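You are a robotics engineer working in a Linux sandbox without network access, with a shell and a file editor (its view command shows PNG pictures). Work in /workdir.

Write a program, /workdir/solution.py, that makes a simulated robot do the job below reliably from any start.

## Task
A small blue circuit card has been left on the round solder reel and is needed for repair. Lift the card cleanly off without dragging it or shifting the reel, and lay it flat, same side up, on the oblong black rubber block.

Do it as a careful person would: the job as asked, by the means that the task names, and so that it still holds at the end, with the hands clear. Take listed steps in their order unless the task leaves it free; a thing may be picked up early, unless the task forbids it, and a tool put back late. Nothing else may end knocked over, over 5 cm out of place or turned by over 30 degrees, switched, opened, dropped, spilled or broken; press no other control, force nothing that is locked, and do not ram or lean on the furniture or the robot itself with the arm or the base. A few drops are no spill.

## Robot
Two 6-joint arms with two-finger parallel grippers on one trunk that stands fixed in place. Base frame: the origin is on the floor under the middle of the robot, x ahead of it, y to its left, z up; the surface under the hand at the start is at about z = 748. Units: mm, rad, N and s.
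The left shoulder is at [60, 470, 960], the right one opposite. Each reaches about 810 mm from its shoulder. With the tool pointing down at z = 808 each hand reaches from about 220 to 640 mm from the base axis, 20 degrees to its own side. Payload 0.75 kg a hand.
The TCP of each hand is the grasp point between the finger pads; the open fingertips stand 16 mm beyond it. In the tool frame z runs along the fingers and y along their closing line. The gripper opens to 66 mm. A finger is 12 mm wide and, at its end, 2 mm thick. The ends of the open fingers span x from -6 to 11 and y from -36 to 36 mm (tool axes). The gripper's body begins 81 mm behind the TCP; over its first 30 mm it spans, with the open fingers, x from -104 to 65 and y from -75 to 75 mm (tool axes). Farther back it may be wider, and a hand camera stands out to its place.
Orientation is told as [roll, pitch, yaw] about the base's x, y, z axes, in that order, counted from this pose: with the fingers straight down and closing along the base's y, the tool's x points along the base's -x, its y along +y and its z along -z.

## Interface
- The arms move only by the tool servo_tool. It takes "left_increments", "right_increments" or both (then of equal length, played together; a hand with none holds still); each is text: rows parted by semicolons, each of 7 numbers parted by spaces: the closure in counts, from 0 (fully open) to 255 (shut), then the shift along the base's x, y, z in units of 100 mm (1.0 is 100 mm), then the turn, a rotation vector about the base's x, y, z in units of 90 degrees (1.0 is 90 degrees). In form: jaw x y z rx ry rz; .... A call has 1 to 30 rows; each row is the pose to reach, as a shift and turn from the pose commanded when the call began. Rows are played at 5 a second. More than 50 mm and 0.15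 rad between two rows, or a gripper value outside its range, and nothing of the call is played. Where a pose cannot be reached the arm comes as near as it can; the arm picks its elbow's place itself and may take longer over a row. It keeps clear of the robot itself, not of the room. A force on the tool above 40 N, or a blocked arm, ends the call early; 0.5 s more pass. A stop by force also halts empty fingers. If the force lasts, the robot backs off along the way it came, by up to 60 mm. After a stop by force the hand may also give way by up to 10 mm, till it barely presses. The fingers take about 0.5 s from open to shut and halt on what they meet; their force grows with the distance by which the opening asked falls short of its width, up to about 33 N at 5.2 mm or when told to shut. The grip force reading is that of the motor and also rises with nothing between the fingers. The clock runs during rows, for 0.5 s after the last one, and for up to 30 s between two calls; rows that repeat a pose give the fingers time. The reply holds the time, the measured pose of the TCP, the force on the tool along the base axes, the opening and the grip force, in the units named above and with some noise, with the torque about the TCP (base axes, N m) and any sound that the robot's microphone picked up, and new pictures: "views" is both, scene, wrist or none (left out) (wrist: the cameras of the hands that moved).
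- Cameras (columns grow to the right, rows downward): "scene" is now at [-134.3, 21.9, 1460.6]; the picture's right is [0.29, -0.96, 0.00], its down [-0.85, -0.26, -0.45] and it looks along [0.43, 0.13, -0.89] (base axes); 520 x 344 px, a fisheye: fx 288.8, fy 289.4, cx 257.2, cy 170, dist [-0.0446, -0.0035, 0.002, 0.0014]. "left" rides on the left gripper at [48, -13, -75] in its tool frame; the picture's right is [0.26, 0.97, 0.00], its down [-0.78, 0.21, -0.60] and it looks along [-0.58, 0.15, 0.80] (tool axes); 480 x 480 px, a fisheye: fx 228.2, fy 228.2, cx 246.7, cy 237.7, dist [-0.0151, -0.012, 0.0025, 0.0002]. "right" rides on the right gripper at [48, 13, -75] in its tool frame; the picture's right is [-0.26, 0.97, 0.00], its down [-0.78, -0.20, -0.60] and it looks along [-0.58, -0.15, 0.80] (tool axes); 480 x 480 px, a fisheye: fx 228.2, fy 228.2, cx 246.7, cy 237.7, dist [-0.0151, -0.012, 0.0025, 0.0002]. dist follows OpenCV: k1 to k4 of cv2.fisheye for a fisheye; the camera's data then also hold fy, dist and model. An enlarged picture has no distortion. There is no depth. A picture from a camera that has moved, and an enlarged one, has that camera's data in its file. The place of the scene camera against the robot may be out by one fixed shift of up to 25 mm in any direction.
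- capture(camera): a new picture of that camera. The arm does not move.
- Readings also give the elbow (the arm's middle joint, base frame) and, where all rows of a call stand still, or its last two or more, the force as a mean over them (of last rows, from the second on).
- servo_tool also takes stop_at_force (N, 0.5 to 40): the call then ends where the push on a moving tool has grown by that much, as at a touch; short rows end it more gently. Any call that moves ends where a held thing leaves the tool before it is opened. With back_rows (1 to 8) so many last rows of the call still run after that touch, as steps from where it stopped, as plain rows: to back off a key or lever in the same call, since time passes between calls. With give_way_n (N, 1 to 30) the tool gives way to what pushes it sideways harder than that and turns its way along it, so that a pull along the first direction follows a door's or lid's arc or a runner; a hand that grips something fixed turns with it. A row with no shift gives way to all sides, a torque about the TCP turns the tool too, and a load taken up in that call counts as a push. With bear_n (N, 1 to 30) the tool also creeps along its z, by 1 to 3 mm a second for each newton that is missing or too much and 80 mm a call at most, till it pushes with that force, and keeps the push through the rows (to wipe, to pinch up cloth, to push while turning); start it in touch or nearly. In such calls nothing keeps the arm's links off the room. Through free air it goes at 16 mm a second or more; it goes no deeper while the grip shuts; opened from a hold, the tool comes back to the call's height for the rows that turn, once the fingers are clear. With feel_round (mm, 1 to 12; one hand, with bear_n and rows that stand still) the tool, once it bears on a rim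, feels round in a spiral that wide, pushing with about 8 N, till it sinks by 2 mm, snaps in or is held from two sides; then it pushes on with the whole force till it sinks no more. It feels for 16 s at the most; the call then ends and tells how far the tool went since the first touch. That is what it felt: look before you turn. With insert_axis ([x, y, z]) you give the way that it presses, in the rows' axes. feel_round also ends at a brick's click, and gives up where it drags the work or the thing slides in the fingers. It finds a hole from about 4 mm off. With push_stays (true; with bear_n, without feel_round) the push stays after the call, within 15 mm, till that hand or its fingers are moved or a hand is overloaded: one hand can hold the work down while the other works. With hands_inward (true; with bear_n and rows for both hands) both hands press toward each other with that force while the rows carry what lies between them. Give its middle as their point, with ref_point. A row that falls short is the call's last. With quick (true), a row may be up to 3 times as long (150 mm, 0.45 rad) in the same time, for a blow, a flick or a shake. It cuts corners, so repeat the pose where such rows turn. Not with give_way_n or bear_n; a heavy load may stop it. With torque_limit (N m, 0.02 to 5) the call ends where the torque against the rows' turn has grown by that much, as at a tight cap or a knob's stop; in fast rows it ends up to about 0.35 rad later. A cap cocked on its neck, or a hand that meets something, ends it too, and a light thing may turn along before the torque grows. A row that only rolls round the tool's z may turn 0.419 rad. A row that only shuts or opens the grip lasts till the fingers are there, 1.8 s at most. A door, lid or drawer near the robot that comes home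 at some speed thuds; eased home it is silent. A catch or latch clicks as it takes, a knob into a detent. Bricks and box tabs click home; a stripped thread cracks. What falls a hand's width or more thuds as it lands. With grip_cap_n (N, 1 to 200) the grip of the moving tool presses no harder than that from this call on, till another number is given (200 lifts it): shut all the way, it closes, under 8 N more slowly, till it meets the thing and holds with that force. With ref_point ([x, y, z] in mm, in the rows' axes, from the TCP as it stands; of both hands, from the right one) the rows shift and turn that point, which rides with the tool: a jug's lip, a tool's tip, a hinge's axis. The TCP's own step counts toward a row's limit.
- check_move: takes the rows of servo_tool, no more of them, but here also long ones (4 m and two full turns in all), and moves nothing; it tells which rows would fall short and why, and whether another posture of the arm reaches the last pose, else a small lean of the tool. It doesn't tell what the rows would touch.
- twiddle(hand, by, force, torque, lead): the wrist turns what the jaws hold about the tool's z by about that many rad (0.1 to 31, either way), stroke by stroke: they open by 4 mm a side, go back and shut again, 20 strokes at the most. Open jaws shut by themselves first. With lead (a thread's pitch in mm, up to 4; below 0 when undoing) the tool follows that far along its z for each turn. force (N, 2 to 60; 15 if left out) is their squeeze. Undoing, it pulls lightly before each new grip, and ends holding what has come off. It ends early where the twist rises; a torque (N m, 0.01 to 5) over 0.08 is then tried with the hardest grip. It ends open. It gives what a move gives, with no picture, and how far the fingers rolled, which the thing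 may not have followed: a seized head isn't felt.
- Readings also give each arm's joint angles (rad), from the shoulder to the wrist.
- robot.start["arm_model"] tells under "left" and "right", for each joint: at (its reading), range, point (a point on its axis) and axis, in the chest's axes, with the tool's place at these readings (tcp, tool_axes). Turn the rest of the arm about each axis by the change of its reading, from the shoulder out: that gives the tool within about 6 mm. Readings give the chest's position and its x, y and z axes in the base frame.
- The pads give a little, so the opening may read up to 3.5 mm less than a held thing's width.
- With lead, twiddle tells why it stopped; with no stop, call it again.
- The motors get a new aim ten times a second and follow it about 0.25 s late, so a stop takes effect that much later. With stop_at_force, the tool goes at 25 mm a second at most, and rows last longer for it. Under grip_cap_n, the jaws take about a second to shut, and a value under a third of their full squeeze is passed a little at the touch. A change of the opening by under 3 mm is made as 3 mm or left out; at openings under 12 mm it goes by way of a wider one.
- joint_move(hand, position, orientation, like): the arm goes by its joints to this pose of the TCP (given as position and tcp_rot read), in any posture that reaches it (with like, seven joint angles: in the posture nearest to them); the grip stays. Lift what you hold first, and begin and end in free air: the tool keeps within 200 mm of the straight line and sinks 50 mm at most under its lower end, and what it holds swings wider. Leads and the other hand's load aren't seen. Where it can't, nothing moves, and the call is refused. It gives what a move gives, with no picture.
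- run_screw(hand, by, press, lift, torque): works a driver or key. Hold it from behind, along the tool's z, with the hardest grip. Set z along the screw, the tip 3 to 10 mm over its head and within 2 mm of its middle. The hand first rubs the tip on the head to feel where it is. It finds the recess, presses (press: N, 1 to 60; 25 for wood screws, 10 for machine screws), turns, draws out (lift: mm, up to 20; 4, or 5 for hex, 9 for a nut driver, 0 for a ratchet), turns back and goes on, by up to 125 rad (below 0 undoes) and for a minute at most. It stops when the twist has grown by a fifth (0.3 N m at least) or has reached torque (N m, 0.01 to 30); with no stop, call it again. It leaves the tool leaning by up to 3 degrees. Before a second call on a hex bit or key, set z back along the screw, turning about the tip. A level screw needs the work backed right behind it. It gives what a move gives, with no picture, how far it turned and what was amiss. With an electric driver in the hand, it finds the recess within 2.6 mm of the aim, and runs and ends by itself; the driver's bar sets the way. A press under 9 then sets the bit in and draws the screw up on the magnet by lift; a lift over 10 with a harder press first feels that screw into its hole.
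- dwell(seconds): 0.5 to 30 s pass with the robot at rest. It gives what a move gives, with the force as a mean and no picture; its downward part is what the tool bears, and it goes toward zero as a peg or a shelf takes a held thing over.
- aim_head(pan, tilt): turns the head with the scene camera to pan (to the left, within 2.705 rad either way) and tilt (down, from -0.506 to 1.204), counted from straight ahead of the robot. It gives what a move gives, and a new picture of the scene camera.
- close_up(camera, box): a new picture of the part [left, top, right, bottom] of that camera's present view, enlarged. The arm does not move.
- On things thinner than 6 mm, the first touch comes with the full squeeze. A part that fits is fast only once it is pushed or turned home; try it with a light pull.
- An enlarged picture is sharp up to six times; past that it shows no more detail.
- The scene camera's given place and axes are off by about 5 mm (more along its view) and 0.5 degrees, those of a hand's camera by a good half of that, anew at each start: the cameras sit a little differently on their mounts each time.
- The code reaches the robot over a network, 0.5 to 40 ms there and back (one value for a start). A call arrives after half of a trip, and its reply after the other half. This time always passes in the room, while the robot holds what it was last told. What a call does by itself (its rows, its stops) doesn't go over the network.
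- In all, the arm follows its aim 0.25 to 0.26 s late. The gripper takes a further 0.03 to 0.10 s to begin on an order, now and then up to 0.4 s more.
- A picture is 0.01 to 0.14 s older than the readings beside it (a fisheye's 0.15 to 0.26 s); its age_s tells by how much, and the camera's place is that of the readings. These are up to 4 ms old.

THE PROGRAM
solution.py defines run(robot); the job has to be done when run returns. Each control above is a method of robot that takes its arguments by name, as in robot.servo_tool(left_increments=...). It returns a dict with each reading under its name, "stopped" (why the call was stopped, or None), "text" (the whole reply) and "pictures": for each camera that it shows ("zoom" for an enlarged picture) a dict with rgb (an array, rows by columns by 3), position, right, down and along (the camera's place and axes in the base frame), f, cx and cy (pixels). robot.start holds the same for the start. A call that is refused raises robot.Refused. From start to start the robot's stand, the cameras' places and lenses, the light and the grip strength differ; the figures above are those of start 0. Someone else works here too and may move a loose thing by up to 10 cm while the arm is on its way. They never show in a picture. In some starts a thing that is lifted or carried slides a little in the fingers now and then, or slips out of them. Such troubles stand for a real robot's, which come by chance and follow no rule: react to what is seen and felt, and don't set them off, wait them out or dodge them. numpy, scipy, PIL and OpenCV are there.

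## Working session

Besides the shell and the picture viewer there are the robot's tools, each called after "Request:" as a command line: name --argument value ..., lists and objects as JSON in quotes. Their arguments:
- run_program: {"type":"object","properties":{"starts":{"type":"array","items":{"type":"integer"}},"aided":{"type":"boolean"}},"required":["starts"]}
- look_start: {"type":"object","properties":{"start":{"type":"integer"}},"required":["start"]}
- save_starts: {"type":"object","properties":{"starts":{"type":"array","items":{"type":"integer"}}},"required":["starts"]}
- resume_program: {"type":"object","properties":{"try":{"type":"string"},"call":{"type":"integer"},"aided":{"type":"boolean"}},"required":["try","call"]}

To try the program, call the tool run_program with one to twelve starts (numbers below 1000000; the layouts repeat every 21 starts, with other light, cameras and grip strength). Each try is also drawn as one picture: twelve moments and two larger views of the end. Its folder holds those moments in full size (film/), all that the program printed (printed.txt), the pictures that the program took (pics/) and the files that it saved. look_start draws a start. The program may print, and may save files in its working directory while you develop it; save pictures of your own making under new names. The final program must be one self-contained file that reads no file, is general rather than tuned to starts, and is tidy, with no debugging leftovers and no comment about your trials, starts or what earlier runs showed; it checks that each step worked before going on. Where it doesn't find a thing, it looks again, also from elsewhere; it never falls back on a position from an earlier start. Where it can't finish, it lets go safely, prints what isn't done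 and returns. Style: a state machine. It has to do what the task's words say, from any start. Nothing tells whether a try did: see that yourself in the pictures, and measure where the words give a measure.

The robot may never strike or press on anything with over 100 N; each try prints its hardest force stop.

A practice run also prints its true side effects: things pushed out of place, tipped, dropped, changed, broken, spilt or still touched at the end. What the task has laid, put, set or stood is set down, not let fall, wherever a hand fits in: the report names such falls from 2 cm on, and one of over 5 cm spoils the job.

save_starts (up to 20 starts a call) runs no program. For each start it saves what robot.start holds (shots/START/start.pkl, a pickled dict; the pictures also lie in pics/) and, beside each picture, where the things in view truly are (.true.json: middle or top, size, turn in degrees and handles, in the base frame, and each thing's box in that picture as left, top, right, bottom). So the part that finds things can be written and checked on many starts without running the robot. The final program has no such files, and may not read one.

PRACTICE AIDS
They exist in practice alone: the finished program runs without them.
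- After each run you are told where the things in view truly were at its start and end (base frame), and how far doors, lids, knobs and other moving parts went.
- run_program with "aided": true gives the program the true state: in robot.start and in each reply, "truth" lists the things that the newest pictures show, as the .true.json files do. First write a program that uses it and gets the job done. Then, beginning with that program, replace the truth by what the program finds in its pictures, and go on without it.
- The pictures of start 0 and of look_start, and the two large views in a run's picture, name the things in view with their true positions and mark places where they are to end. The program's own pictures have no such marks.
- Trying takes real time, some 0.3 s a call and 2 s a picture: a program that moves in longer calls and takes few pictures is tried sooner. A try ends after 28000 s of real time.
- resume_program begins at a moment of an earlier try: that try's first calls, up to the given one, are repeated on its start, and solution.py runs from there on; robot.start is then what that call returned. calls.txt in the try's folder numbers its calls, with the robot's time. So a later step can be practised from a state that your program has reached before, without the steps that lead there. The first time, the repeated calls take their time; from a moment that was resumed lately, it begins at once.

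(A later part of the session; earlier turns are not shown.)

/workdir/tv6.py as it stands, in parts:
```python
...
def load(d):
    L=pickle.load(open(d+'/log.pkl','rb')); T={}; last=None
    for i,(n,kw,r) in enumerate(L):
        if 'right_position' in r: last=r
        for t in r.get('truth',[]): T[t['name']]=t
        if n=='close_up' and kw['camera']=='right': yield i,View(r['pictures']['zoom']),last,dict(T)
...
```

```bash
cd /workdir && cat src/3_arm.py && cat src/4_job.py && cat src/debug.py && ls src runs
```

```text
# ----------------------------------------------------------------------------------------- arm

HAND, IDLE_HAND = "right", "left"
FINGERS_DOWN = np.diag([-1.0, 1.0, -1.0])
TURN_WEIGHT = np.array([1, 1, 1, 40, 40, 40])    # a turn counts as the shift it gives at 40 mm


class Halted(Exception):
    """The robot ended a move early."""


def rows_text(closure, ways):
    return "; ".join(f"{closure} " + " ".join(f"{value:.5f}" for value in (*way[:3] / 100, *way[3:] / (np.pi / 2)))
                     for way in ways)


class Kinematics:
    """The chain of the six working joints, from the robot's own description."""
    LIMIT_MARGIN = 0.06
    LEAST_ELBOW_BEND = 0.42

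    def __init__(self, start):
        model = start["arm_model"][HAND]
        chest = Pose.from_axes(start["chest axes"], start["chest position"])
        self.joints = [i for i, (low, high) in enumerate(model["range"]) if high > low]
        self.zero, points, axes, limits = (np.array(model[key], float)[self.joints]
                                           for key in ("at", "point", "axis", "range"))
        self.points, self.axes = chest(points), unit(axes @ chest.R.T)
        self.tool = chest @ Pose.from_axes(model["tool_axes"], model["tcp"])
        self.low, self.high = limits[:, 0] + self.LIMIT_MARGIN, limits[:, 1] - self.LIMIT_MARGIN
        self.low[2] = self.LEAST_ELBOW_BEND
        self.shoulder = self.points[1]

    def forward(self, angles):
        """The tool's pose and Jacobian."""
        link, axes, points = Pose.flat([0, 0, 0]), [], []
        for axis, point, angle in zip(self.axes, self.points, angles - self.zero):
            axes.append(link.R @ axis)
            points.append(link(point))
            rotation = turn(axis * angle)
            link = link @ Pose(rotation, point - rotation @ point)
        tool = link @ self.tool
        return tool, np.hstack([np.cross(axes, tool.p - np.array(points)), axes]).T

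    def inverse(self, goal, angles):
        """The joint angles for a tool pose, sought from the given ones, or None."""
        for _ in range(25):
            tool, jacobian = self.forward(angles)
            change = np.linalg.lstsq(jacobian, tool.way_to(goal), rcond=None)[0]
            angles = angles + change / max(1, abs(change).max() / 0.3)
            angles[2] = max(angles[2], 0.1)
            if abs(change).max() < 1e-5:
                return angles
        return None


class Arm:
    """Moves the soft arm by its joints.

    A joint stands still until its command leads it by enough to overcome friction. That lead is
    learnt for each joint and direction, added while the joint moves, and taken back at rest.
    """
    PLAY = np.array([2.5, 19, 5, 3, 3.5, 3]) / 1000      # about half of each joint's dead band
    SCATTER = np.array([1.5, 4, 4, 2, 2, 2]) / 1000      # how exactly each joint can be set
    SHOULDER = 1

    def __init__(self, robot):
        self.robot, self.chain = robot, Kinematics(robot.start)
        self.closure = 0
        self.read(robot.start)
        self.command = self.angles.copy()
        self.lead_up, self.lead_down = self.PLAY.copy(), -self.PLAY

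    def read(self, reply):
        """Take in a reply. The position is read more finely than the angles, so it refines them."""
        angles = np.array(reply[f"{HAND}_joint angles"])[self.chain.joints]
        tool, jacobian = self.chain.forward(angles)
        self.angles = angles + np.linalg.pinv(jacobian[:3]) @ (reply[f"{HAND}_position"] - tool.p)
        self.tool, self.jacobian = self.chain.forward(self.angles)
        self.opening = reply[f"{HAND}_opening"]
        self.reply = reply

    def lead(self, directions=0):
        return (self.lead_up + self.lead_down + directions * (self.lead_up - self.lead_down)) / 2

    def play(self, commands, **options):
        """Send joint commands as rows, with more rows between where the steps are too long."""
        rows, last = [], self.command
        for command in commands:
            way = self.chain.forward(last)[0].way_to(self.chain.forward(command)[0])
            count = int(max(np.linalg.norm(way[:3]) / 45, np.linalg.norm(way[3:]) / 0.14)) + 1
            rows += list(np.linspace(last, command, count + 1)[1:])
            last = command
        for first in range(0, len(rows), 30):
            origin, batch = self.chain.forward(self.command)[0], rows[first:first + 30]
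            text = rows_text(self.closure, [origin.way_to(self.chain.forward(row)[0]) for row in batch])
            self.read(self.robot.servo_tool(**{f"{HAND}_increments": text}, **options))
            if self.reply["stopped"]:
                self.command = self.angles + self.lead()
                raise Halted(self.reply["stopped"])
            self.command = batch[-1]

    def follow(self, path):
        """Run through joint angles, and learn from what each moved joint falls short by."""
        steps = np.diff([self.angles, *path], axis=0)
        directions = np.sign(steps) * (abs(steps) > 1e-4)
        commands = [angles + self.lead(direction) for angles, direction in zip(path, directions)]
        self.play([self.angles + self.lead(directions[0]), *commands, *[commands[-1]] * 3, path[-1] + self.lead()])
        shortfall = (path[-1] - self.angles) * np.where(abs(steps.sum(0)) > 0.015, 1, 0.6)
        last = directions[-1]
        self.lead_up += shortfall * (last > 0)
        self.lead_down += shortfall * (last < 0)
        band = np.clip(self.lead_up - self.lead_down, 1.2 * self.PLAY, 3 * self.PLAY)
        self.lead_down = np.where(last > 0, self.lead_up - band, self.lead_down)
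        self.lead_up = np.where(last < 0, self.lead_down + band, self.lead_up)

    def reaches(self, tool):
        angles = self.chain.inverse(tool, self.angles)
        return angles is not None and bool(np.all((self.chain.low < angles) & (angles < self.chain.high)))

    def within_reach(self, tool):
        """The pose, drawn level toward the shoulder as far as is needed."""
        inward = unit((self.chain.shoulder - tool.p) * [1, 1, 0])
        nearer = (tool.moved(inward * distance) for distance in range(0, 300, 6))
        return next(filter(self.reaches, nearer), self.tool)

    def go(self, tool, step=25):
        """Move the tool along a straight line, by `step` mm a row."""
        way, path = self.tool.way_to(tool), [self.angles]
        count = int(max(np.linalg.norm(way[:3]) / step, np.linalg.norm(way[3:]) / 0.1)) + 1
        for share in np.arange(1, count + 1) / count:
            angles = self.chain.inverse(self.tool.moved(way[:3] * share, way[3:] * share), path[-1])
            if angles is None:
                raise Halted("the pose is out of reach")
            path.append(angles)
        self.follow(path[1:])

    def nudge(self, tool):
        """Make a small move with only those joints that help more than their stick-slip harms."""
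        wanted, effect = self.tool.way_to(tool) * TURN_WEIGHT, self.jacobian * TURN_WEIGHT[:, None]

        def plan(used):
            change = np.linalg.lstsq(effect * used, wanted, rcond=None)[0] * used
            return np.sum((effect @ change - wanted) ** 2) + np.sum((effect * used * self.SCATTER) ** 2), change

        plans = [plan(np.array(used)) for used in product((0, 1), repeat=6) if any(used)]
        change = min(plans, key=lambda entry: entry[0])[1]
        count = int(np.linalg.norm(wanted) / 3) + 1
        self.follow([self.angles + change * (k + 1) / count for k in range(count)])

    def raise_by_shoulder(self, height):
        """Lift with one joint alone, so that no other can set off first and push sideways."""
        change = np.eye(6)[self.SHOULDER] * height / self.jacobian[2, self.SHOULDER]
        self.follow([self.angles + change * share for share in (1 / 3, 2 / 3, 1)])

    def set_jaws(self, opening, **options):
        self.closure = round(255 * (1 - opening / FULL_OPENING))
        self.play([self.command] * 2, **options)


class Hand(Arm):
    """The arm with its wrist camera, and what that has shown of the hand's true pose."""

    def __init__(self, robot):
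        super().__init__(robot)
        self.lens = View(robot.start["pictures"][HAND])
        self.camera = self.tool.inv() @ self.lens.pose    # the camera, in the tool's frame as read
        self.mount = self.camera.inv()                    # the fingers, in the camera's frame
        self.tilt = Pose.flat([0, 0, 0])                  # how the hand is truly turned against its reading
        self.calibrated = False

    @property
    def fingers(self):
        return self.tool @ self.tilt @ self.camera @ self.mount

    def tool_for(self, fingers):
        return fingers @ (self.tilt @ self.camera @ self.mount).inv()

    def steer(self, fingers, frame, tolerance):
        """True if the fingers are at that pose, within a tolerance along the frame's axes; else move them on."""
        way = self.fingers.way_to(fingers)
        if np.all(abs(way.reshape(2, 3) @ frame.R).ravel() < tolerance):
            return True
        if np.linalg.norm(way[:3]) > 11:
            self.go(self.tool_for(fingers), step=5)
        else:
            self.nudge(self.tool_for(fingers))
        return False

    def look(self, points=None):
        """A wrist picture with the fingers masked: enlarged round the points, or the whole of it."""
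        if points is None:
            view = View(self.robot.capture(camera=HAND)["pictures"][HAND])
        else:
            self.lens.pose = self.tool @ self.tilt @ self.camera
            view = View(self.robot.close_up(camera=HAND, box=self.lens.box_round(points))["pictures"]["zoom"])
        self.camera = self.tool.inv() @ view.pose
        view.pose = self.tool @ self.tilt @ self.camera
        for piece in finger_pieces(self.opening) if self.calibrated else ():
            view.hide(self.fingers(piece))
        return view

    def calibrate(self):
        """Measure where the wide open fingers are before the camera."""
        view = self.look(self.fingers([[x, y, z] for x, y, z in product((-10, 20), (-48, 48), (0, 20))]))
        fingers = find_fingers(view, self.fingers)
        if fingers:
            self.mount, self.calibrated = view.pose.inv() @ fingers, True

    def level_by(self, view, thing):
        """Correct the hand's tilt, and the view, by a thing that lies level. Gives its corrected pose."""
        spin = turn(np.cross(thing.R[:, 2], UP))
        correction = Pose(spin, self.tool.p - spin @ self.tool.p)
        self.tilt = self.tool.inv() @ correction @ self.tool @ self.tilt
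        view.pose = correction @ view.pose
        return correction @ thing


# ----------------------------------------------------------------------------------------- job

WORK_AREA = np.array([430.0, 20.0, 775.0])    # the middle of the bench top that the hand can reach
HEAD_VIEWS = ((0.0, 0.85), (0.25, 0.95), (-0.25, 0.75))
HIGH = 1120.0                                 # a height at which the hands are out of the way
VIEW_LEAN = np.radians(25)
LEANS = np.radians(np.arange(18, 32, 1.5))
GRIP_OPENING = 42.0
GRIP_FORCE = 10.0
GRIP_DEPTH = 4.0                              # of the fingertips below the card
REEL_CLEARANCE = 2.2
CARRY_HEIGHT = 15.0


class State(Enum):
    SURVEY = auto()
    FIND_CARD = auto()
    APPROACH = auto()
    GRIP_CARD = auto()
    LIFT = auto()
    CARRY = auto()
    LOWER = auto()
    RELEASE = auto()
    VERIFY = auto()
    RECOVER = auto()
    GIVE_UP = auto()
    DONE = auto()


class Job:
    """One method for each state; each does its step, checks it and names the next state."""
    MOST_VISITS = 6

    def __init__(self, robot):
        self.robot, self.hand = robot, Hand(robot)
        self.visits = Counter()
        self.card = self.block = self.reel = None    # where they were last seen
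        self.grip = None                             # the fingers, in the card's frame
        self.leads = []                              # places that may be the card, from the head camera

    def run(self):
        state = State.SURVEY
        while state is not State.DONE:
            self.visits[state] += 1
            if self.visits[state] > self.MOST_VISITS:
                state = State.GIVE_UP
            try:
                state = getattr(self, state.name.lower())()
            except Halted as reason:
                print(f"{state.name} was halted: {reason}")
                state = State.RECOVER

    # -- helpers

    def outward(self, slab):
        return slab.facing(slab.p - self.hand.chain.shoulder)

    def hover(self, slab, height, step=25):
        """Bring the hand over a slab, as near to that as it reaches, to look down on it."""
        fingers = Pose.flat(slab.p + UP * height, slab.yaw) @ leaning_fingers(VIEW_LEAN, 18, 0)
        self.hand.go(self.hand.within_reach(self.hand.tool_for(fingers)), step)

    def rise(self, height, step=10):
        self.hand.go(self.hand.within_reach(self.hand.tool.moved(UP * height)), step)

    def see_card(self):
        """Measure the card anew near where it was. Gives the view, or None if it isn't there."""
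        view = self.hand.look(self.card(CARD.corners(22)))
        card = fit_card(view, self.card) or find_card(view, self.card.p, 50)
        if card is None:
            return None
        self.card = self.outward(card)
        return view

    def goal_on_block(self, shift=0.0):
        return self.block @ Pose.flat([-shift, 0, CARD.thickness])

    def plan_grip(self):
        """The grip with the least lean that reaches both the card and its place on the block."""
        x, y, _ = self.card.inv()(self.reel)
        rim = x + np.sqrt(max(REEL_RADIUS ** 2 - (CARD.width / 2 - abs(y)) ** 2, 0))
        for lean in LEANS:
            grip = leaning_fingers(lean, rim + REEL_CLEARANCE + GRIP_DEPTH * np.tan(lean + BACK_FLARE), GRIP_DEPTH)
            places = [self.card, self.card.moved(UP * CARRY_HEIGHT), self.goal_on_block().moved(UP * CARRY_HEIGHT),
                      self.goal_on_block()]
            if all(self.hand.reaches(self.hand.tool_for(place @ grip)) for place in places):
                break
        return grip

    # -- states

    def survey(self):
        hand = self.hand
        climb = HIGH - hand.reply[f"{IDLE_HAND}_position"][2]
        ways = [np.r_[UP * climb * k / 6, 0, 0, 0] for k in range(1, 7)]
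        self.robot.servo_tool(**{f"{IDLE_HAND}_increments": rows_text(0, ways)})
        self.rise(HIGH - hand.tool.p[2], step=30)
        pan, tilt = HEAD_VIEWS[(self.visits[State.SURVEY] - 1) % len(HEAD_VIEWS)]
        scene = View(self.robot.aim_head(pan=pan, tilt=tilt)["pictures"]["scene"])
        box = scene.box_round(WORK_AREA + np.array([[-190, 0, 0], [190, 0, 0], [0, -200, 0], [0, 200, 0]]))
        view = View(self.robot.close_up(camera="scene", box=box)["pictures"]["zoom"])
        cards = search_slab(view, CardLook(label_weight=0.5), WORK_AREA, 220, step=2)
        blocks = search_slab(view, BlockLook(), WORK_AREA - UP * 10, 220, step=2)
        self.leads = [self.outward(pose) for _, pose in cards]
        self.block = self.outward(blocks[0][1])
        return State.FIND_CARD

    def find_card(self):
        hand = self.hand
        lead = Pose.flat(self.leads.pop(0).p, np.pi / 2)
        self.hover(lead, HIGH - lead.p[2] - 60)
        self.hover(lead, 85)
        view = hand.look()
        self.card = search_slab(view, CardLook(), lead.p, 110, (-24, -12, 0, 12, 24))[0][1]
        if not self.see_card():
            return State.FIND_CARD if self.leads else State.SURVEY
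        for height in (45, 35, 55):
            self.hover(self.card, height, step=15)
            if not hand.calibrated:
                hand.calibrate()
            if hand.calibrated:
                break
        view = self.see_card()
        self.card = hand.level_by(view, self.card)
        self.reel = find_reel(view, self.card)
        block = search_slab(hand.look(), BlockLook(), self.block.p, 110, (-12, 0, 12))[0][1]
        view = hand.look(block(BLOCK.corners(25)))
        self.block = self.outward(find_block(view, block.p, 60) or block)
        return State.APPROACH

    def approach(self):
        hand = self.hand
        self.grip = self.plan_grip()
        hand.set_jaws(GRIP_OPENING)
        hand.go(hand.tool_for((self.card @ self.grip).moved(UP * 24)), step=10)
        for height, tolerance in ((9, [1.5, 1.2, 2.5, 0.03, 0.05, 0.025]), (0, [1.0, 0.7, 1.2, 0.04, 0.07, 0.03])):
            for _ in range(10):
                view = self.see_card()
                if not view:
                    return State.RECOVER
                self.card = hand.level_by(view, self.card)
                if hand.steer((self.card @ self.grip).moved(UP * height), self.card, tolerance):
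                    break
        return State.GRIP_CARD

    def grip_card(self):
        self.hand.set_jaws(CARD.width + 3.5, grip_cap_n=GRIP_FORCE)
        self.hand.set_jaws(0)
        if abs(self.hand.opening - CARD.width + 1) > 3.5 or not self.see_card():
            return State.RECOVER
        return State.LIFT

    def see_held(self):
        hand = self.hand
        self.card = hand.fingers @ self.grip.inv()
        view = self.see_card()
        if view:
            self.grip = self.card.inv() @ hand.fingers
        return view

    def lift(self):
        hand = self.hand
        self.grip = self.card.inv() @ hand.fingers
        start = hand.tool
        for _ in range(8):
            if hand.tool.p[2] - start.p[2] > 2.5:
                break
            hand.raise_by_shoulder(4)
        hand.go(start.moved(UP * CARRY_HEIGHT), step=4)
        return State.CARRY if self.see_held() else State.RECOVER

    def carry(self):
        hand = self.hand
        short = self.goal_on_block(65).moved(UP * (self.card.p[2] - self.block.p[2]))
        hand.go(hand.within_reach(hand.tool_for(short @ self.grip)), step=15)
        if not self.see_held():
            return State.RECOVER
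        view = hand.look(self.block(BLOCK.corners(25)))
        view.hide(self.card(CARD.corners(0.7)))
        block = find_block(view, self.block.p, 70)
        if not block:
            return State.GIVE_UP
        self.block = self.outward(block)
        hand.go(hand.tool_for(self.goal_on_block().moved(UP * 22) @ self.grip), step=12)
        hand.go(hand.tool_for(self.goal_on_block().moved(UP * 11) @ self.grip), step=5)
        return State.LOWER

    def lower(self):
        hand = self.hand
        for height, tolerance in ((8, [2.5, 0.8, 2, 0.04, 0.04, 0.025]), (-0.5, [3, 1.5, 0.9, 0.06, 0.06, 0.05])):
            for _ in range(10):
                self.card = hand.fingers @ self.grip.inv()
                view = hand.look(np.vstack([self.block(BLOCK.corners(12)), self.card(CARD.corners(8))]))
                card = fit_card(view, self.card)
                if not card:
                    return State.RECOVER
                self.card, self.grip = card, card.inv() @ hand.fingers
                view.hide(card(CARD.corners(0.7)))
                block = fit_block(view, self.block) or find_block(view, self.block.p, 60)
                if not block:
                    return State.GIVE_UP
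                self.block = self.outward(block)
                if hand.steer(self.goal_on_block().moved(UP * height) @ self.grip, self.block, tolerance):
                    break
        return State.RELEASE

    def release(self):
        hand = self.hand
        hand.set_jaws(CARD.width + 3.5)
        hand.set_jaws(GRIP_OPENING)
        start = hand.tool
        for _ in range(8):
            if hand.tool.p[2] - start.p[2] > 5:
                break
            hand.raise_by_shoulder(8)
        self.rise(30)
        return State.VERIFY

    def verify(self):
        self.see_card()
        self.rise(80, step=25)
        return State.DONE

    def recover(self):
        return State.GIVE_UP

    def give_up(self):
        print("Not done.")
        return State.DONE


def run(robot):
    Job(robot).run()


# ---- practice only
import pickle, time, traceback
np.set_printoptions(suppress=True, linewidth=200, precision=1, floatmode='fixed')
LOG, LINES, TRUTH = [], [], {}
def say(*a): LINES.append(' '.join(str(x) for x in a))
class Spy:
    def __init__(s, robot): s._r = robot; s.start = robot.start; s.Refused = robot.Refused; LOG.append(('start', {}, robot.start))
    def __getattr__(s, name):
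        def call(**kw):
            r = getattr(s._r, name)(**kw); LOG.append((name, kw, r))
            for t in r.get('truth', []): TRUTH[t['name']] = t
            if r.get('stopped'): say('   STOPPED', name, r['stopped'])
            return r
        return call
def _wrap(cls, name, after):
    f = getattr(cls, name)
    def g(self, *a, **k):
        before = getattr(self, 'tool', None), getattr(self, 'angles', None)
        r = f(self, *a, **k); after(self, r, before, *a); return r
    setattr(cls, name, g)
def _truth():
    return ' '.join('%s %s y%s t%s' % (n[:4], TRUTH[n]['centre'], TRUTH[n]['yaw'], TRUTH[n]['tilt']) for n in ('blue spare phone board', 'solder reel', 'black hard rubber block') if n in TRUTH)
_wrap(Arm, 'follow', lambda s, r, b, path: say('   %d t=%.1f want' % (len(LOG) - 1, s.reply['t']), b[0].way_to(s.chain.forward(path[-1])[0])[:3], 'got', b[0].way_to(s.tool)[:3], 'dq', np.round((path[-1] - b[1]) * 1e3).astype(int), 'err', np.round((path[-1] - s.angles) * 1e3).astype(int), 'F%.0f' % np.linalg.norm(s.reply['right_force']), 'op', s.opening))
_wrap(Hand, 'level_by', lambda s, r, b, v, t: say('      level %.2f tilt' % np.degrees(t.slope), np.degrees(turn_of(s.tilt.R))))
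_wrap(Hand, 'calibrate', lambda s, r, b: say('      calibrated', s.calibrated, (s.camera @ s.mount).p))
_nudge = Arm.nudge
def _n(s, tool):
    w = s.tool.way_to(tool); say('      nudge', w[:3], np.degrees(w[3:]), _truth()); _nudge(s, tool)
Arm.nudge = _n
def _state(name):
    f = getattr(Job, name)
    def g(s):
        say(name.upper()); r = f(s); h = s.hand
        d = lambda P: '-' if P is None else '%s y%.1f s%.1f' % (P.p, np.degrees(P.yaw), np.degrees(P.slope))
        say('  ->', r.name, 'card', d(s.card), 'block', d(s.block), 'q', np.round(h.angles, 2).tolist(), 'op', h.opening, h.reply['right_grasp_force'], '|', _truth())
        if s.card is not None and name in ('approach', 'grip_card', 'lift', 'lower'):
            g_ = s.card.inv() @ h.fingers
            say('     cornerB in card', g_([TIP_BACK, 0, TIP_Z]), 'lean %.1f' % np.degrees(np.arctan2(g_.R[0, 2], -g_.R[2, 2])), 'yaxis', np.degrees(g_.R[::2, 1]), 'card in block', s.block.inv()(s.card.p) if s.block else '')
        return r
    setattr(Job, name, g)
for _s in State:
    if _s is not State.DONE: _state(_s.name.lower())
def run(robot):
    try:
        Job(Spy(robot)).run()
    except Exception:
        say(traceback.format_exc()); print(traceback.format_exc()[-600:])
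    finally:
        open('trace.txt', 'w').write('\n'.join(LINES) + '\n')
        pickle.dump(LOG, open('log.pkl', 'wb'))
runs:
003_start0
004_start0
005_start0
006_start1
006_start2
007_start10
007_start11
007_start12
007_start3
007_start4
007_start5
007_start6
007_start7
007_start8
007_start9
008_start0
009_start0
010_start0
011_start0
011_start1
011_start2
012_start0
013_start0

src:
1_geometry.py
2_vision.py
3_arm.py
4_job.py
debug.py
exp1.py
```

```bash
cd /workdir && ls runs/011_start0 runs/011_start2 && cat runs/011_start2/trace.txt && cat src/exp1.py && cat runs/013_start0/trace.txt | head -60
```

```text
runs/011_start0:
calls.txt
film
film.png
log.pkl
pics
printed.txt
solution.py
trace.txt

runs/011_start2:
calls.txt
film
film.png
log.pkl
pics
printed.txt
solution.py
trace.txt
SURVEY
   2 t=3.9 want [-0.0 -0.0 65.7] got [ 1.5  0.7 63.1] dq [   0   75 -345    0  270    1] err [  2 -10   6   0  -4  -1] F13 op 65.9
  -> FIND_CARD card - block [323.5  68.9 765.0] y102.0 s0.0 q [1.06, 0.43, 0.77, 0.0, 1.97, 1.06] op 65.9 0.1 | blue [428.0, -15.0, 788.0] y-92.0 t0 sold [437.0, -24.0, 775.0] y-90.0 t0 blac [335.0, 75.0, 766.0] y-80.0 t0
FIND_CARD
   5 t=10.8 want [141.7  62.9 -43.1] got [142.6  62.3 -45.1] dq [-259  291 -291  298 -348 1372] err [ -7 -41  79  27 -53 -24] F16 op 65.9
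   6 t=13.9 want [  -0.9    0.6 -198.0] got [  -5.2  -14.5 -201.9] dq [  -7  -66  805   97 -718 -259] err [  1  47 -93  32  48  -8] F3 op 65.9
   9 t=16.7 want [  7.1  17.7 -19.4] got [  5.7  17.7 -19.4] dq [ 11  75 -62  18 -38  62] err [-3  1  0  7 -4 -9] F4 op 65.9
      calibrated True [ 0.7 -0.1 -2.3]
      level 4.02 tilt [-3.6 -0.2 -1.7]
  -> APPROACH card [430.1 -21.1 792.3] y85.6 s0.0 block [336.3  76.3 765.0] y96.0 s0.0 q [0.81, 0.72, 1.23, 0.35, 0.87, 2.28] op 65.9 0.0 | blue [428.0, -15.0, 788.0] y-92.0 t0 sold [437.0, -24.0, 775.0] y-90.0 t0 blac [335.0, 75.0, 766.0] y-80.0 t0
APPROACH
   15 t=20.9 want [  5.5   1.4 -27.1] got [  4.5   2.1 -27.3] dq [   0  140 -200  -61  182   83] err [ 0 -3  5 -5 -6  5] F5 op 41.9
      level 0.26 tilt [-3.8  0.0 -1.7]
   17 t=23.1 want [  1.4   0.0 -14.3] got [  2.1  -0.1 -16.0] dq [ -1  26   0   0 -23  -6] err [ 0 -3  0  1  5  6] F9 op 41.9
      level 0.22 tilt [-4.0  0.1 -1.8]
      level 0.11 tilt [-4.1  0.1 -1.8]
      nudge [-0.9  0.3 -7.3] [-0.1  0.5 -0.4] blue [428.0, -15.0, 788.0] y-92.0 t0 sold [437.0, -24.0, 775.0] y-90.0 t0 blac [335.0, 75.0, 766.0] y-80.0 t0
   20 t=25.3 want [-1.0  0.1 -7.2] got [-0.7 -0.5 -6.4] dq [  0   0  28  12 -39  -4] err [ 0  1  1  4 -3  3] F5 op 41.9
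      level 0.13 tilt [-4.0  0.2 -1.8]
  -> GRIP_CARD card [430.0 -19.7 792.7] y85.8 s0.0 block [336.3  76.3 765.0] y96.0 s0.0 q [0.81, 0.9, 1.05, 0.3, 0.99, 2.34] op 41.9 0.1 | blue [428.0, -15.0, 788.0] y-92.0 t0 sold [437.0, -24.0, 775.0] y-90.0 t0 blac [335.0, 75.0, 766.0] y-80.0 t0
     cornerB in card [17.5 -0.3 -4.0] lean 18.8 yaxis [0.0 0.7] card in block [-105.3  -83.2   27.7]
GRIP_CARD
  -> LIFT card [430.6 -19.2 793.3] y85.5 s0.6 block [336.3  76.3 765.0] y96.0 s0.0 q [0.81, 0.89, 1.05, 0.3, 0.99, 2.33] op 31.4 8.4 | blue [429.0, -14.0, 789.0] y-92.0 t0 sold [437.0, -24.0, 775.0] y-90.0 t0 blac [335.0, 75.0, 766.0] y-80.0 t0
     cornerB in card [17.6  0.1 -3.9] lean 18.5 yaxis [0.3 0.5] card in block [-104.8  -83.8   28.3]
LIFT
   25 t=29.7 want [0.7 0.8 4.0] got [1.8 1.4 8.1] dq [ 0 -7  0  0  0  0] err [0 7 0 0 1 0] F17 op 31.4
   26 t=31.7 want [-1.8 -1.4  6.9] got [-2.6 -1.3  8.2] dq [ 0 -9 -9 -6 31 11] err [-1  7 -9 -2  7  4] F20 op 31.4
  -> CARRY card [430.1 -18.8 810.1] y85.7 s2.1 block [336.3  76.3 765.0] y96.0 s0.0 q [0.81, 0.86, 1.05, 0.3, 1.01, 2.34] op 31.4 8.9 | blue [428.0, -13.0, 805.0] y-92.0 t1 sold [437.0, -24.0, 775.0] y-90.0 t0 blac [335.0, 75.0, 766.0] y-80.0 t0
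     cornerB in card [17.6  0.1 -4.2] lean 18.6 yaxis [ 0.3 -0.9] card in block [-104.4  -83.4   45.1]
CARRY
   STOPPED servo_tool stopped in row 6 (right hand): the held thing left the tool; the commanded pose is now the measured one
RECOVER
  -> GIVE_UP card [430.1 -18.8 810.1] y85.7 s2.1 block [336.3  76.3 765.0] y96.0 s0.0 q [0.91, 0.81, 1.15, 0.32, 1.0, 2.29] op 0.0 7.5 | blue [405.0, -3.0, 765.0] y-96.0 t4 sold [437.0, -24.0, 775.0] y-90.0 t0 blac [335.0, 75.0, 766.0] y-80.0 t0
GIVE_UP
  -> DONE card [430.1 -18.8 810.1] y85.7 s2.1 block [336.3  76.3 765.0] y96.0 s0.0 q [0.91, 0.81, 1.15, 0.32, 1.0, 2.29] op 0.0 7.5 | blue [405.0, -3.0, 765.0] y-96.0 t4 sold [437.0, -24.0, 775.0] y-90.0 t0 blac [335.0, 75.0, 766.0] y-80.0 t0

def run(robot):
    robot=Spy(robot); h=Hand(robot); out=[]
    def jq(q):
        tool=h.chain.forward(q)[0]; like=np.zeros(7); like[h.chain.joints]=q
        h.read(robot.joint_move(hand='right',position=tool.p.tolist(),orientation=Rotation.from_matrix(tool.R@FINGERS_DOWN).as_euler('xyz').tolist(),like=like.tolist())); h.command=q
    def jm(tag,tool):
        q0=h.angles.copy(); jq(h.chain.inverse(tool,h.angles)); rec(tag,q0)
    def rec(tag,q0): out.append((tag,h.reply['t'],h.command.copy(),h.angles.copy(),q0))
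    def jgo(tag,j,d,n=3):
        q0=h.angles.copy(); jq(h.command+np.eye(6)[j]*d); rec(tag,q0)
    P=lambda x,y,z,yaw=90,lean=22: Pose.flat([x,y,z],np.radians(yaw))@leaning_fingers(np.radians(lean),0,0)
    jm('jm',P(400,-30,1020))
    A,B=P(440,-10,850),P(380,70,850,100)
    jm('down',A)
    for o,k in ((42,{}),(35.5,dict(grip_cap_n=10)),(0,{}),(42,{})):
        q0=h.angles.copy(); h.set_jaws(o,**k); rec('jaw%d'%o,q0)
    for n in range(2):
        jm('B',B); jm('A',A)
    jm('B',B)
    for j in (2,4,1):
        for d in [10]*4+[-10]*8+[10]*4: jgo('j%d%+d'%(j,d),j,d/1000)
    pickle.dump(out,open('out.pkl','wb')); print(h.reply['text'][:200])cat: runs/013_start0/trace.txt: No such file or directory
```

View /workdir/start0/pics/000_scene.png

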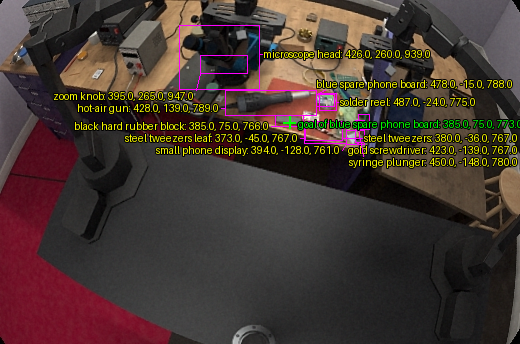

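View /workdir/runs/011_start2/film.png

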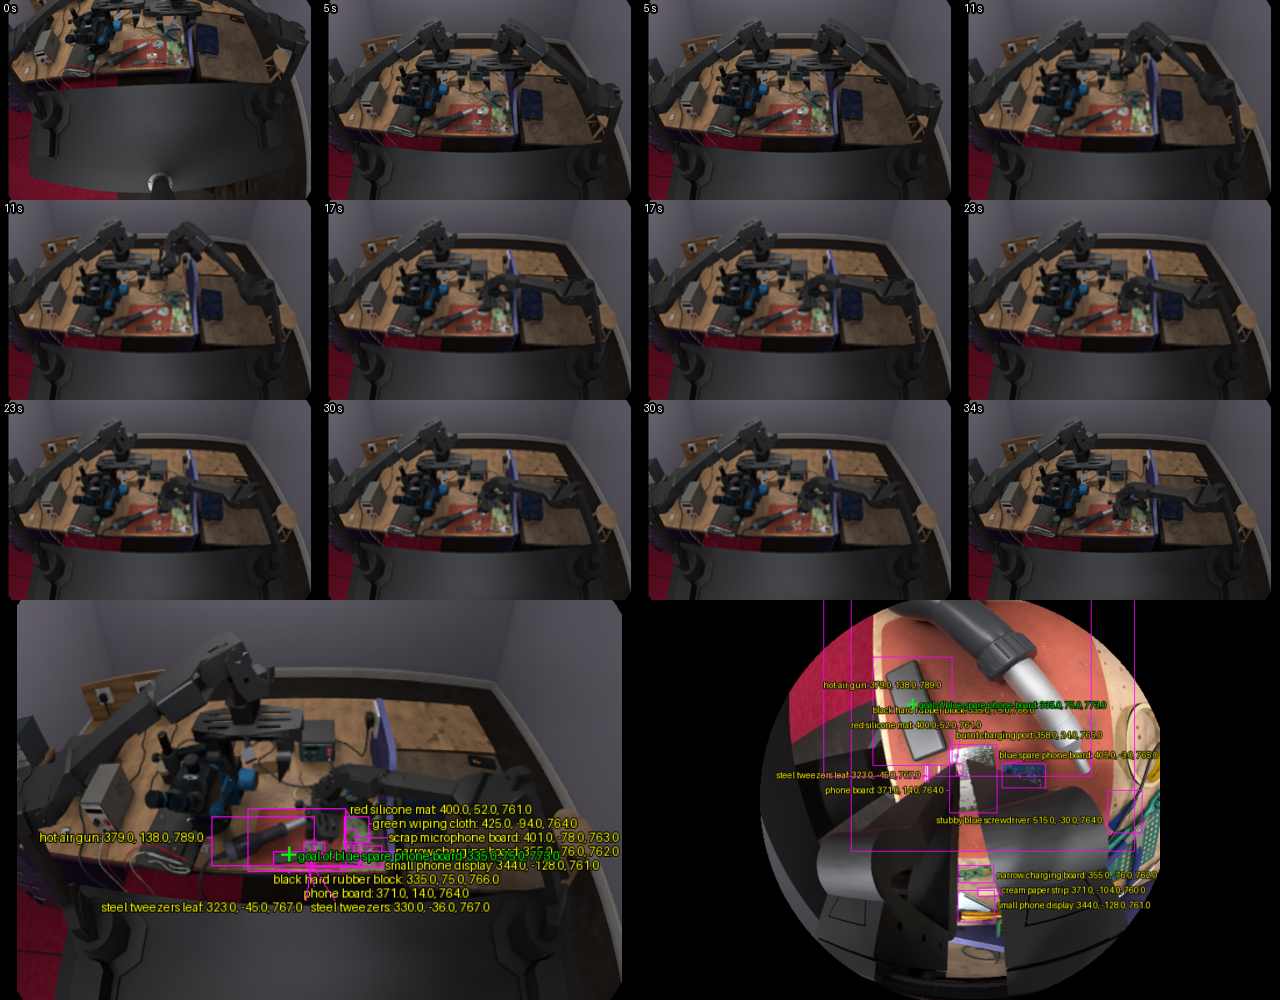

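```bash
cd /workdir && ls runs/011_start2/pics && cat runs/011_start2/calls.txt | cut -c1-150 | tail -12 && cat runs/011_start0/trace.txt | tail -32 && cat mont.py && ls shots | head -3 && ls shots/0 shots/0/pics && python3 -c "
import json;d=json.load(open('shots/2/pics/000_scene.true.json'));
for t in (d if isinstance(d,list) else d['things']): print(t)"
```

```text
000_left.json
000_left.png
000_right.json
000_right.png
000_scene.json
000_scene.png
003_scene.json
003_scene.png
004_zoom.json
004_zoom.png
008_right.json
008_right.png
009_zoom.json
009_zoom.png
012_zoom.json
012_zoom.png
013_zoom.json
013_zoom.png
014_right.json
014_right.png
015_zoom.json
015_zoom.png
018_zoom.json
018_zoom.png
021_zoom.json
021_zoom.png
022_zoom.json
022_zoom.png
024_zoom.json
024_zoom.png
027_zoom.json
027_zoom.png
031_zoom.json
031_zoom.png
17 23.1 s servo_tool
18 23.1 s close_up
19 23.1 s close_up
20 25.3 s servo_tool
21 25.3 s close_up
22 26.4 s servo_tool
23 27.6 s servo_tool
24 27.6 s close_up
25 29.7 s servo_tool
26 31.7 s servo_tool
27 31.7 s close_up
28 34.5 s servo_tool
   19 t=25.4 want [0.4 0.2 3.9] got [-0.1 -0.8  3.7] dq [  0   0 -14  -3  17   0] err [ 0  1 -2  4 -3 -4] F13 op 42.0
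      level 0.24 tilt [ 1.0 -2.0  0.5]
      level 0.19 tilt [ 1.1 -2.0  0.6]
      nudge [ 0.3  1.3 -7.9] [ 0.6 -0.2 -0.0] blue [477.0, -14.0, 788.0] y-92.0 t0 sold [487.0, -24.0, 775.0] y-90.0 t0 blac [385.0, 75.0, 766.0] y-80.0 t0
   22 t=27.6 want [ 0.2  1.1 -7.8] got [ 0.7  1.8 -7.0] dq [  0   0  30  10 -46 -12] err [ 0  0  3 -2  1  0] F16 op 42.0
      level 0.29 tilt [ 0.9 -1.8  0.5]
  -> GRIP_CARD card [477.5 -12.2 787.3] y88.7 s0.0 block [381.9  77.8 765.0] y102.0 s0.0 q [0.78, 1.02, 0.82, 0.26, 1.04, 2.26] op 42.0 0.0 | blue [477.0, -14.0, 788.0] y-92.0 t0 sold [487.0, -24.0, 775.0] y-90.0 t0 blac [385.0, 75.0, 766.0] y-80.0 t0
     cornerB in card [18.8 -0.4 -4.1] lean 18.6 yaxis [-0.1  0.6] card in block [-107.9  -74.8   22.3]
GRIP_CARD
  -> LIFT card [477.9 -12.1 787.4] y88.2 s0.2 block [381.9  77.8 765.0] y102.0 s0.0 q [0.78, 1.02, 0.81, 0.26, 1.05, 2.27] op 31.4 9.6 | blue [477.0, -14.0, 788.0] y-93.0 t0 sold [487.0, -24.0, 775.0] y-90.0 t0 blac [385.0, 75.0, 766.0] y-80.0 t0
     cornerB in card [19.1 -0.0 -1.6] lean 18.4 yaxis [0.5 0.4] card in block [-107.9  -75.2   22.4]
LIFT
   27 t=32.5 want [0.7 0.7 4.0] got [ 2.2  1.8 10.4] dq [ 0 -6  0  0  0  0] err [0 9 2 0 0 0] F18 op 31.4
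   28 t=34.4 want [-2.2 -1.8  4.6] got [-1.6 -0.9  6.3] dq [ 0 -5 -9 -4 31  9] err [ 0 -1  7  0 -3 -2] F2 op 31.4
  -> CARRY card [478.4 -10.9 803.9] y88.0 s0.3 block [381.9  77.8 765.0] y102.0 s0.0 q [0.78, 1.0, 0.79, 0.26, 1.09, 2.28] op 31.4 9.1 | blue [478.0, -13.0, 805.0] y-93.0 t0 sold [487.0, -24.0, 775.0] y-90.0 t0 blac [385.0, 75.0, 766.0] y-80.0 t0
     cornerB in card [19.2 -0.0 -1.5] lean 18.4 yaxis [0.5 0.6] card in block [-106.8  -75.9   38.9]
CARRY
   30 t=37.4 want [-86.7  24.8   0.9] got [-85.3  26.3   5.6] dq [ 123 -131  252   46  -80 -165] err [ 1  7  0 -3  5  1] F9 op 31.4
   33 t=40.4 want [-11.9  62.3 -18.7] got [-12.2  63.3 -15.9] dq [  84  273 -477  -61  180  175] err [ -1  -7  24   2 -18   2] F15 op 31.4
   34 t=42.5 want [  0.3  -1.0 -13.8] got [ -1.1  -5.1 -25.1] dq [ -1   6  34   4 -41  -4] err [  2   0 -36  -2  22   2] F32 op 31.4
  -> LOWER card [397.0  15.7 809.5] y101.8 s0.7 block [384.9  77.7 768.1] y100.7 s0.0 q [0.98, 1.14, 0.61, 0.25, 1.14, 2.28] op 31.4 9.4 | blue [383.0, 69.0, 772.0] y-80.0 t0 sold [487.0, -24.0, 775.0] y-90.0 t0 blac [384.0, 75.0, 766.0] y-79.0 t0
LOWER
      nudge [0.8 5.0 4.6] [0.2 0.3 0.6] blue [383.0, 69.0, 772.0] y-80.0 t0 sold [487.0, -24.0, 775.0] y-90.0 t0 blac [384.0, 75.0, 766.0] y-79.0 t0
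   36 t=44.7 want [0.7 4.8 4.6] got [1.9 5.9 7.7] dq [  0   0 -10  13  -9 -11] err [0 3 4 3 1 1] F28 op 31.4
      nudge [-0.7 -2.3 -1.7] [0.5 2.3 0.5] blue [385.0, 76.0, 779.0] y-80.0 t2 sold [486.0, -24.0, 775.0] y-90.0 t0 blac [384.0, 75.0, 766.0] y-79.0 t0
   38 t=46.8 want [-0.9 -2.4 -0.9] got [-0.8 -2.9 -1.3] dq [ 0  0  0 -5 13  9] err [ 0  1 -3  2  1  0] F17 op 31.4
      nudge [0.5 2.3 3.2] [1.1 1.7 0.6] blue [385.0, 73.0, 778.0] y-80.0 t1 sold [486.0, -24.0, 775.0] y-90.0 t0 blac [384.0, 75.0, 766.0] y-79.0 t0
   40 t=48.8 want [0.7 2.3 3.1] got [0.2 1.0 1.6] dq [-14   0   0  57  -6 -38] err [ 1  2 -7 -1  1 -1] F18 op 31.4
  -> GIVE_UP card [384.1  78.7 777.6] y101.6 s0.7 block [384.7  79.4 770.8] y101.7 s0.0 q [0.97, 1.14, 0.61, 0.31, 1.13, 2.24] op 31.4 9.5 | blue [384.0, 74.0, 778.0] y-80.0 t3 sold [486.0, -24.0, 775.0] y-90.0 t0 blac [384.0, 75.0, 766.0] y-79.0 t0
     cornerB in card [18.9 -0.1 -2.8] lean 20.0 yaxis [ 0.1 -1.2] card in block [-0.5  0.7  6.8]
GIVE_UP
  -> DONE card [384.1  78.7 777.6] y101.6 s0.7 block [384.7  79.4 770.8] y101.7 s0.0 q [0.97, 1.14, 0.61, 0.31, 1.13, 2.24] op 31.4 9.5 | blue [384.0, 74.0, 778.0] y-80.0 t3 sold [486.0, -24.0, 775.0] y-90.0 t0 blac [384.0, 75.0, 766.0] y-79.0 t0
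import sys,cv2,numpy as np
out,cols,size=sys.argv[1],int(sys.argv[2]),int(sys.argv[3])
ims=[]
for f in sys.argv[4:]:
    im=cv2.imread(f); s=size/max(im.shape[:2]); im=cv2.resize(im,None,fx=s,fy=s,interpolation=cv2.INTER_CUBIC if s>1 else cv2.INTER_AREA)
    c=np.zeros((size,size,3),np.uint8); c[:im.shape[0],:im.shape[1]]=im[:size,:size]
    cv2.putText(c,'/'.join(x for x in f.split('/')[-3:] if x!='pics')[-34:],(3,14),0,0.45,(0,255,255),1); ims.append(c)
while len(ims)%cols: ims.append(np.zeros_like(ims[0]))
cv2.imwrite(out,np.vstack([np.hstack(ims[i:i+cols]) for i in range(0,len(ims),cols)]))
0
1
10
shots/0:
pics
start.pkl

shots/0/pics:
000_left.json
000_left.png
000_left.true.json
000_right.json
000_right.png
000_right.true.json
000_scene.json
000_scene.png
000_scene.true.json
{'name': 'blue spare phone board', 'centre': [430.0, -16.0, 788.0], 'size': [49.0, 32.0, 3.0], 'yaw': -92.0, 'tilt': 0, 'foot_top_z': [787.0, 790.0], 'box': [248, 72, 265, 81]}
{'name': 'black hard rubber block', 'centre': [335.0, 75.0, 766.0], 'size': [78.0, 28.0, 8.0], 'yaw': -80.0, 'tilt': 0, 'foot_top_z': [762.0, 770.0], 'box': [211, 101, 240, 114]}
{'name': 'solder reel', 'centre': [437.0, -24.0, 775.0], 'size': [45.0, 45.0, 24.0], 'yaw': -90.0, 'tilt': 0, 'foot_top_z': [763.0, 787.0], 'box': [252, 69, 266, 86]}
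{'name': 'zoom knob', 'centre': [345.0, 265.0, 947.0], 'handles': [[338.0, 216.0, 947.0]], 'moves': 'turns', 'axis': [-0.14, -0.99, 0.0], 'pivot': [345.0, 265.0, 947.0], 'now': 60.0, 'shut_open': [0.0, 240.0], 'box': [119, 62, 168, 82]}
{'name': 'microscope head', 'centre': [376.0, 260.0, 939.0], 'moves': 'slides', 'axis': [0.0, 0.0, 1.0], 'now': -0.3, 'shut_open': [-20.0, 30.0], 'box': [92, 19, 186, 101]}
{'name': 'ring lamp dial', 'centre': [328.0, 267.0, 866.0], 'handles': [[326.0, 268.0, 866.0]], 'moves': 'turns', 'axis': [0.99, -0.14, 0.0], 'pivot': [333.0, 266.0, 866.0], 'now': 0.0, 'shut_open': [0.0, 180.0]}
{'name': 'steel tweezers leaf', 'centre': [323.0, -45.0, 767.0], 'moves': 'turns', 'axis': [0.0, 0.0, -1.0], 'pivot': [314.0, -98.0, 767.0], 'now': -0.0, 'shut_open': [0.0, 4.0], 'box': [242, 106, 288, 113]}
{'name': 'steel tweezers', 'centre': [330.0, -36.0, 767.0], 'size': [135.0, 5.0, 9.0], 'yaw': 77.0, 'tilt': 0, 'foot_top_z': [762.0, 772.0], 'box': [244, 103, 288, 111]}
{'name': 'narrow charging board', 'centre': [355.0, -76.0, 762.0], 'size': [44.0, 13.0, 4.0], 'yaw': -171.0, 'tilt': 0, 'foot_top_z': [760.0, 764.0], 'box': [274, 95, 281, 107]}
{'name': 'small phone display', 'centre': [344.0, -128.0, 761.0], 'size': [35.0, 44.0, 2.0], 'yaw': -136.0, 'tilt': 0, 'foot_top_z': [760.0, 763.0], 'box': [288, 96, 306, 112]}
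{'name': 'gold screwdriver', 'centre': [373.0, -139.0, 767.0], 'size': [86.0, 14.0, 14.0], 'yaw': -9.0, 'tilt': 6, 'foot_top_z': [756.0, 777.0], 'box': [296, 84, 301, 106]}
{'name': 'cream paper strip', 'centre': [371.0, -104.0, 760.0], 'corners': [[384.0, -109.0, 760.0], [384.0, -99.0, 760.0], [358.0, -99.0, 760.0], [358.0, -109.0, 760.0]], 'top_z': 760.0, 'own_corners': [[358.0, -99.0, 760.0], [358.0, -109.0, 760.0], [384.0, -109.0, 760.0], [384.0, -99.0, 760.0]], 'lies_open': 1.0}
{'name': 'syringe plunger', 'centre': [400.0, -148.0, 780.0], 'handles': [[374.0, -146.0, 781.0]], 'moves': 'slides', 'axis': [1.0, -0.08, -0.05], 'now': 0.0, 'shut_open': [0.0, 45.0], 'box': [296, 78, 308, 93]}
{'name': 'phone board', 'centre': [371.0, 14.0, 764.0], 'size': [49.0, 32.0, 3.0], 'yaw': -89.0, 'tilt': 0, 'foot_top_z': [762.0, 766.0], 'box': [239, 92, 256, 102]}
{'name': 'scrap microphone board', 'centre': [401.0, -78.0, 763.0], 'size': [50.0, 21.0, 4.0], 'yaw': -162.0, 'tilt': 3, 'foot_top_z': [761.0, 765.0], 'box': [273, 82, 284, 95]}
{'name': 'paper scrap', 'centre': [399.0, -128.0, 760.0], 'corners': [[417.0, -121.0, 760.0], [383.0, -117.0, 760.0], [381.0, -134.0, 760.0], [415.0, -138.0, 760.0]], 'top_z': 761.0, 'own_corners': [[383.0, -117.0, 760.0], [381.0, -134.0, 760.0], [415.0, -138.0, 760.0], [417.0, -121.0, 760.0]], 'lies_open': 1.0}
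```

```bash
cd /workdir && ls runs/011_start0/pics/*.png | tr '\n' ' '; python3 mont.py v/a.png 3 420 $(ls runs/011_start2/pics/*right.png | sed -n 3p) $(ls runs/011_start2/pics/*zoom.png | sed -n '4p;8p;10p') $(ls runs/011_start0/pics/*zoom.png | tail -5 | sed -n '1p;5p')
```

```text
runs/011_start0/pics/000_left.png runs/011_start0/pics/000_right.png runs/011_start0/pics/000_scene.png runs/011_start0/pics/003_scene.png runs/011_start0/pics/004_zoom.png runs/011_start0/pics/008_right.png runs/011_start0/pics/009_zoom.png runs/011_start0/pics/012_zoom.png runs/011_start0/pics/013_zoom.png runs/011_start0/pics/014_right.png runs/011_start0/pics/015_zoom.png runs/011_start0/pics/018_zoom.png runs/011_start0/pics/021_zoom.png runs/011_start0/pics/023_zoom.png runs/011_start0/pics/024_zoom.png runs/011_start0/pics/026_zoom.png runs/011_start0/pics/030_zoom.png runs/011_start0/pics/034_zoom.png runs/011_start0/pics/036_zoom.png runs/011_start0/pics/037_zoom.png runs/011_start0/pics/041_zoom.png runs/011_start0/pics/043_zoom.png runs/011_start0/pics/046_zoom.png runs/011_start0/pics/048_zoom.png 
```

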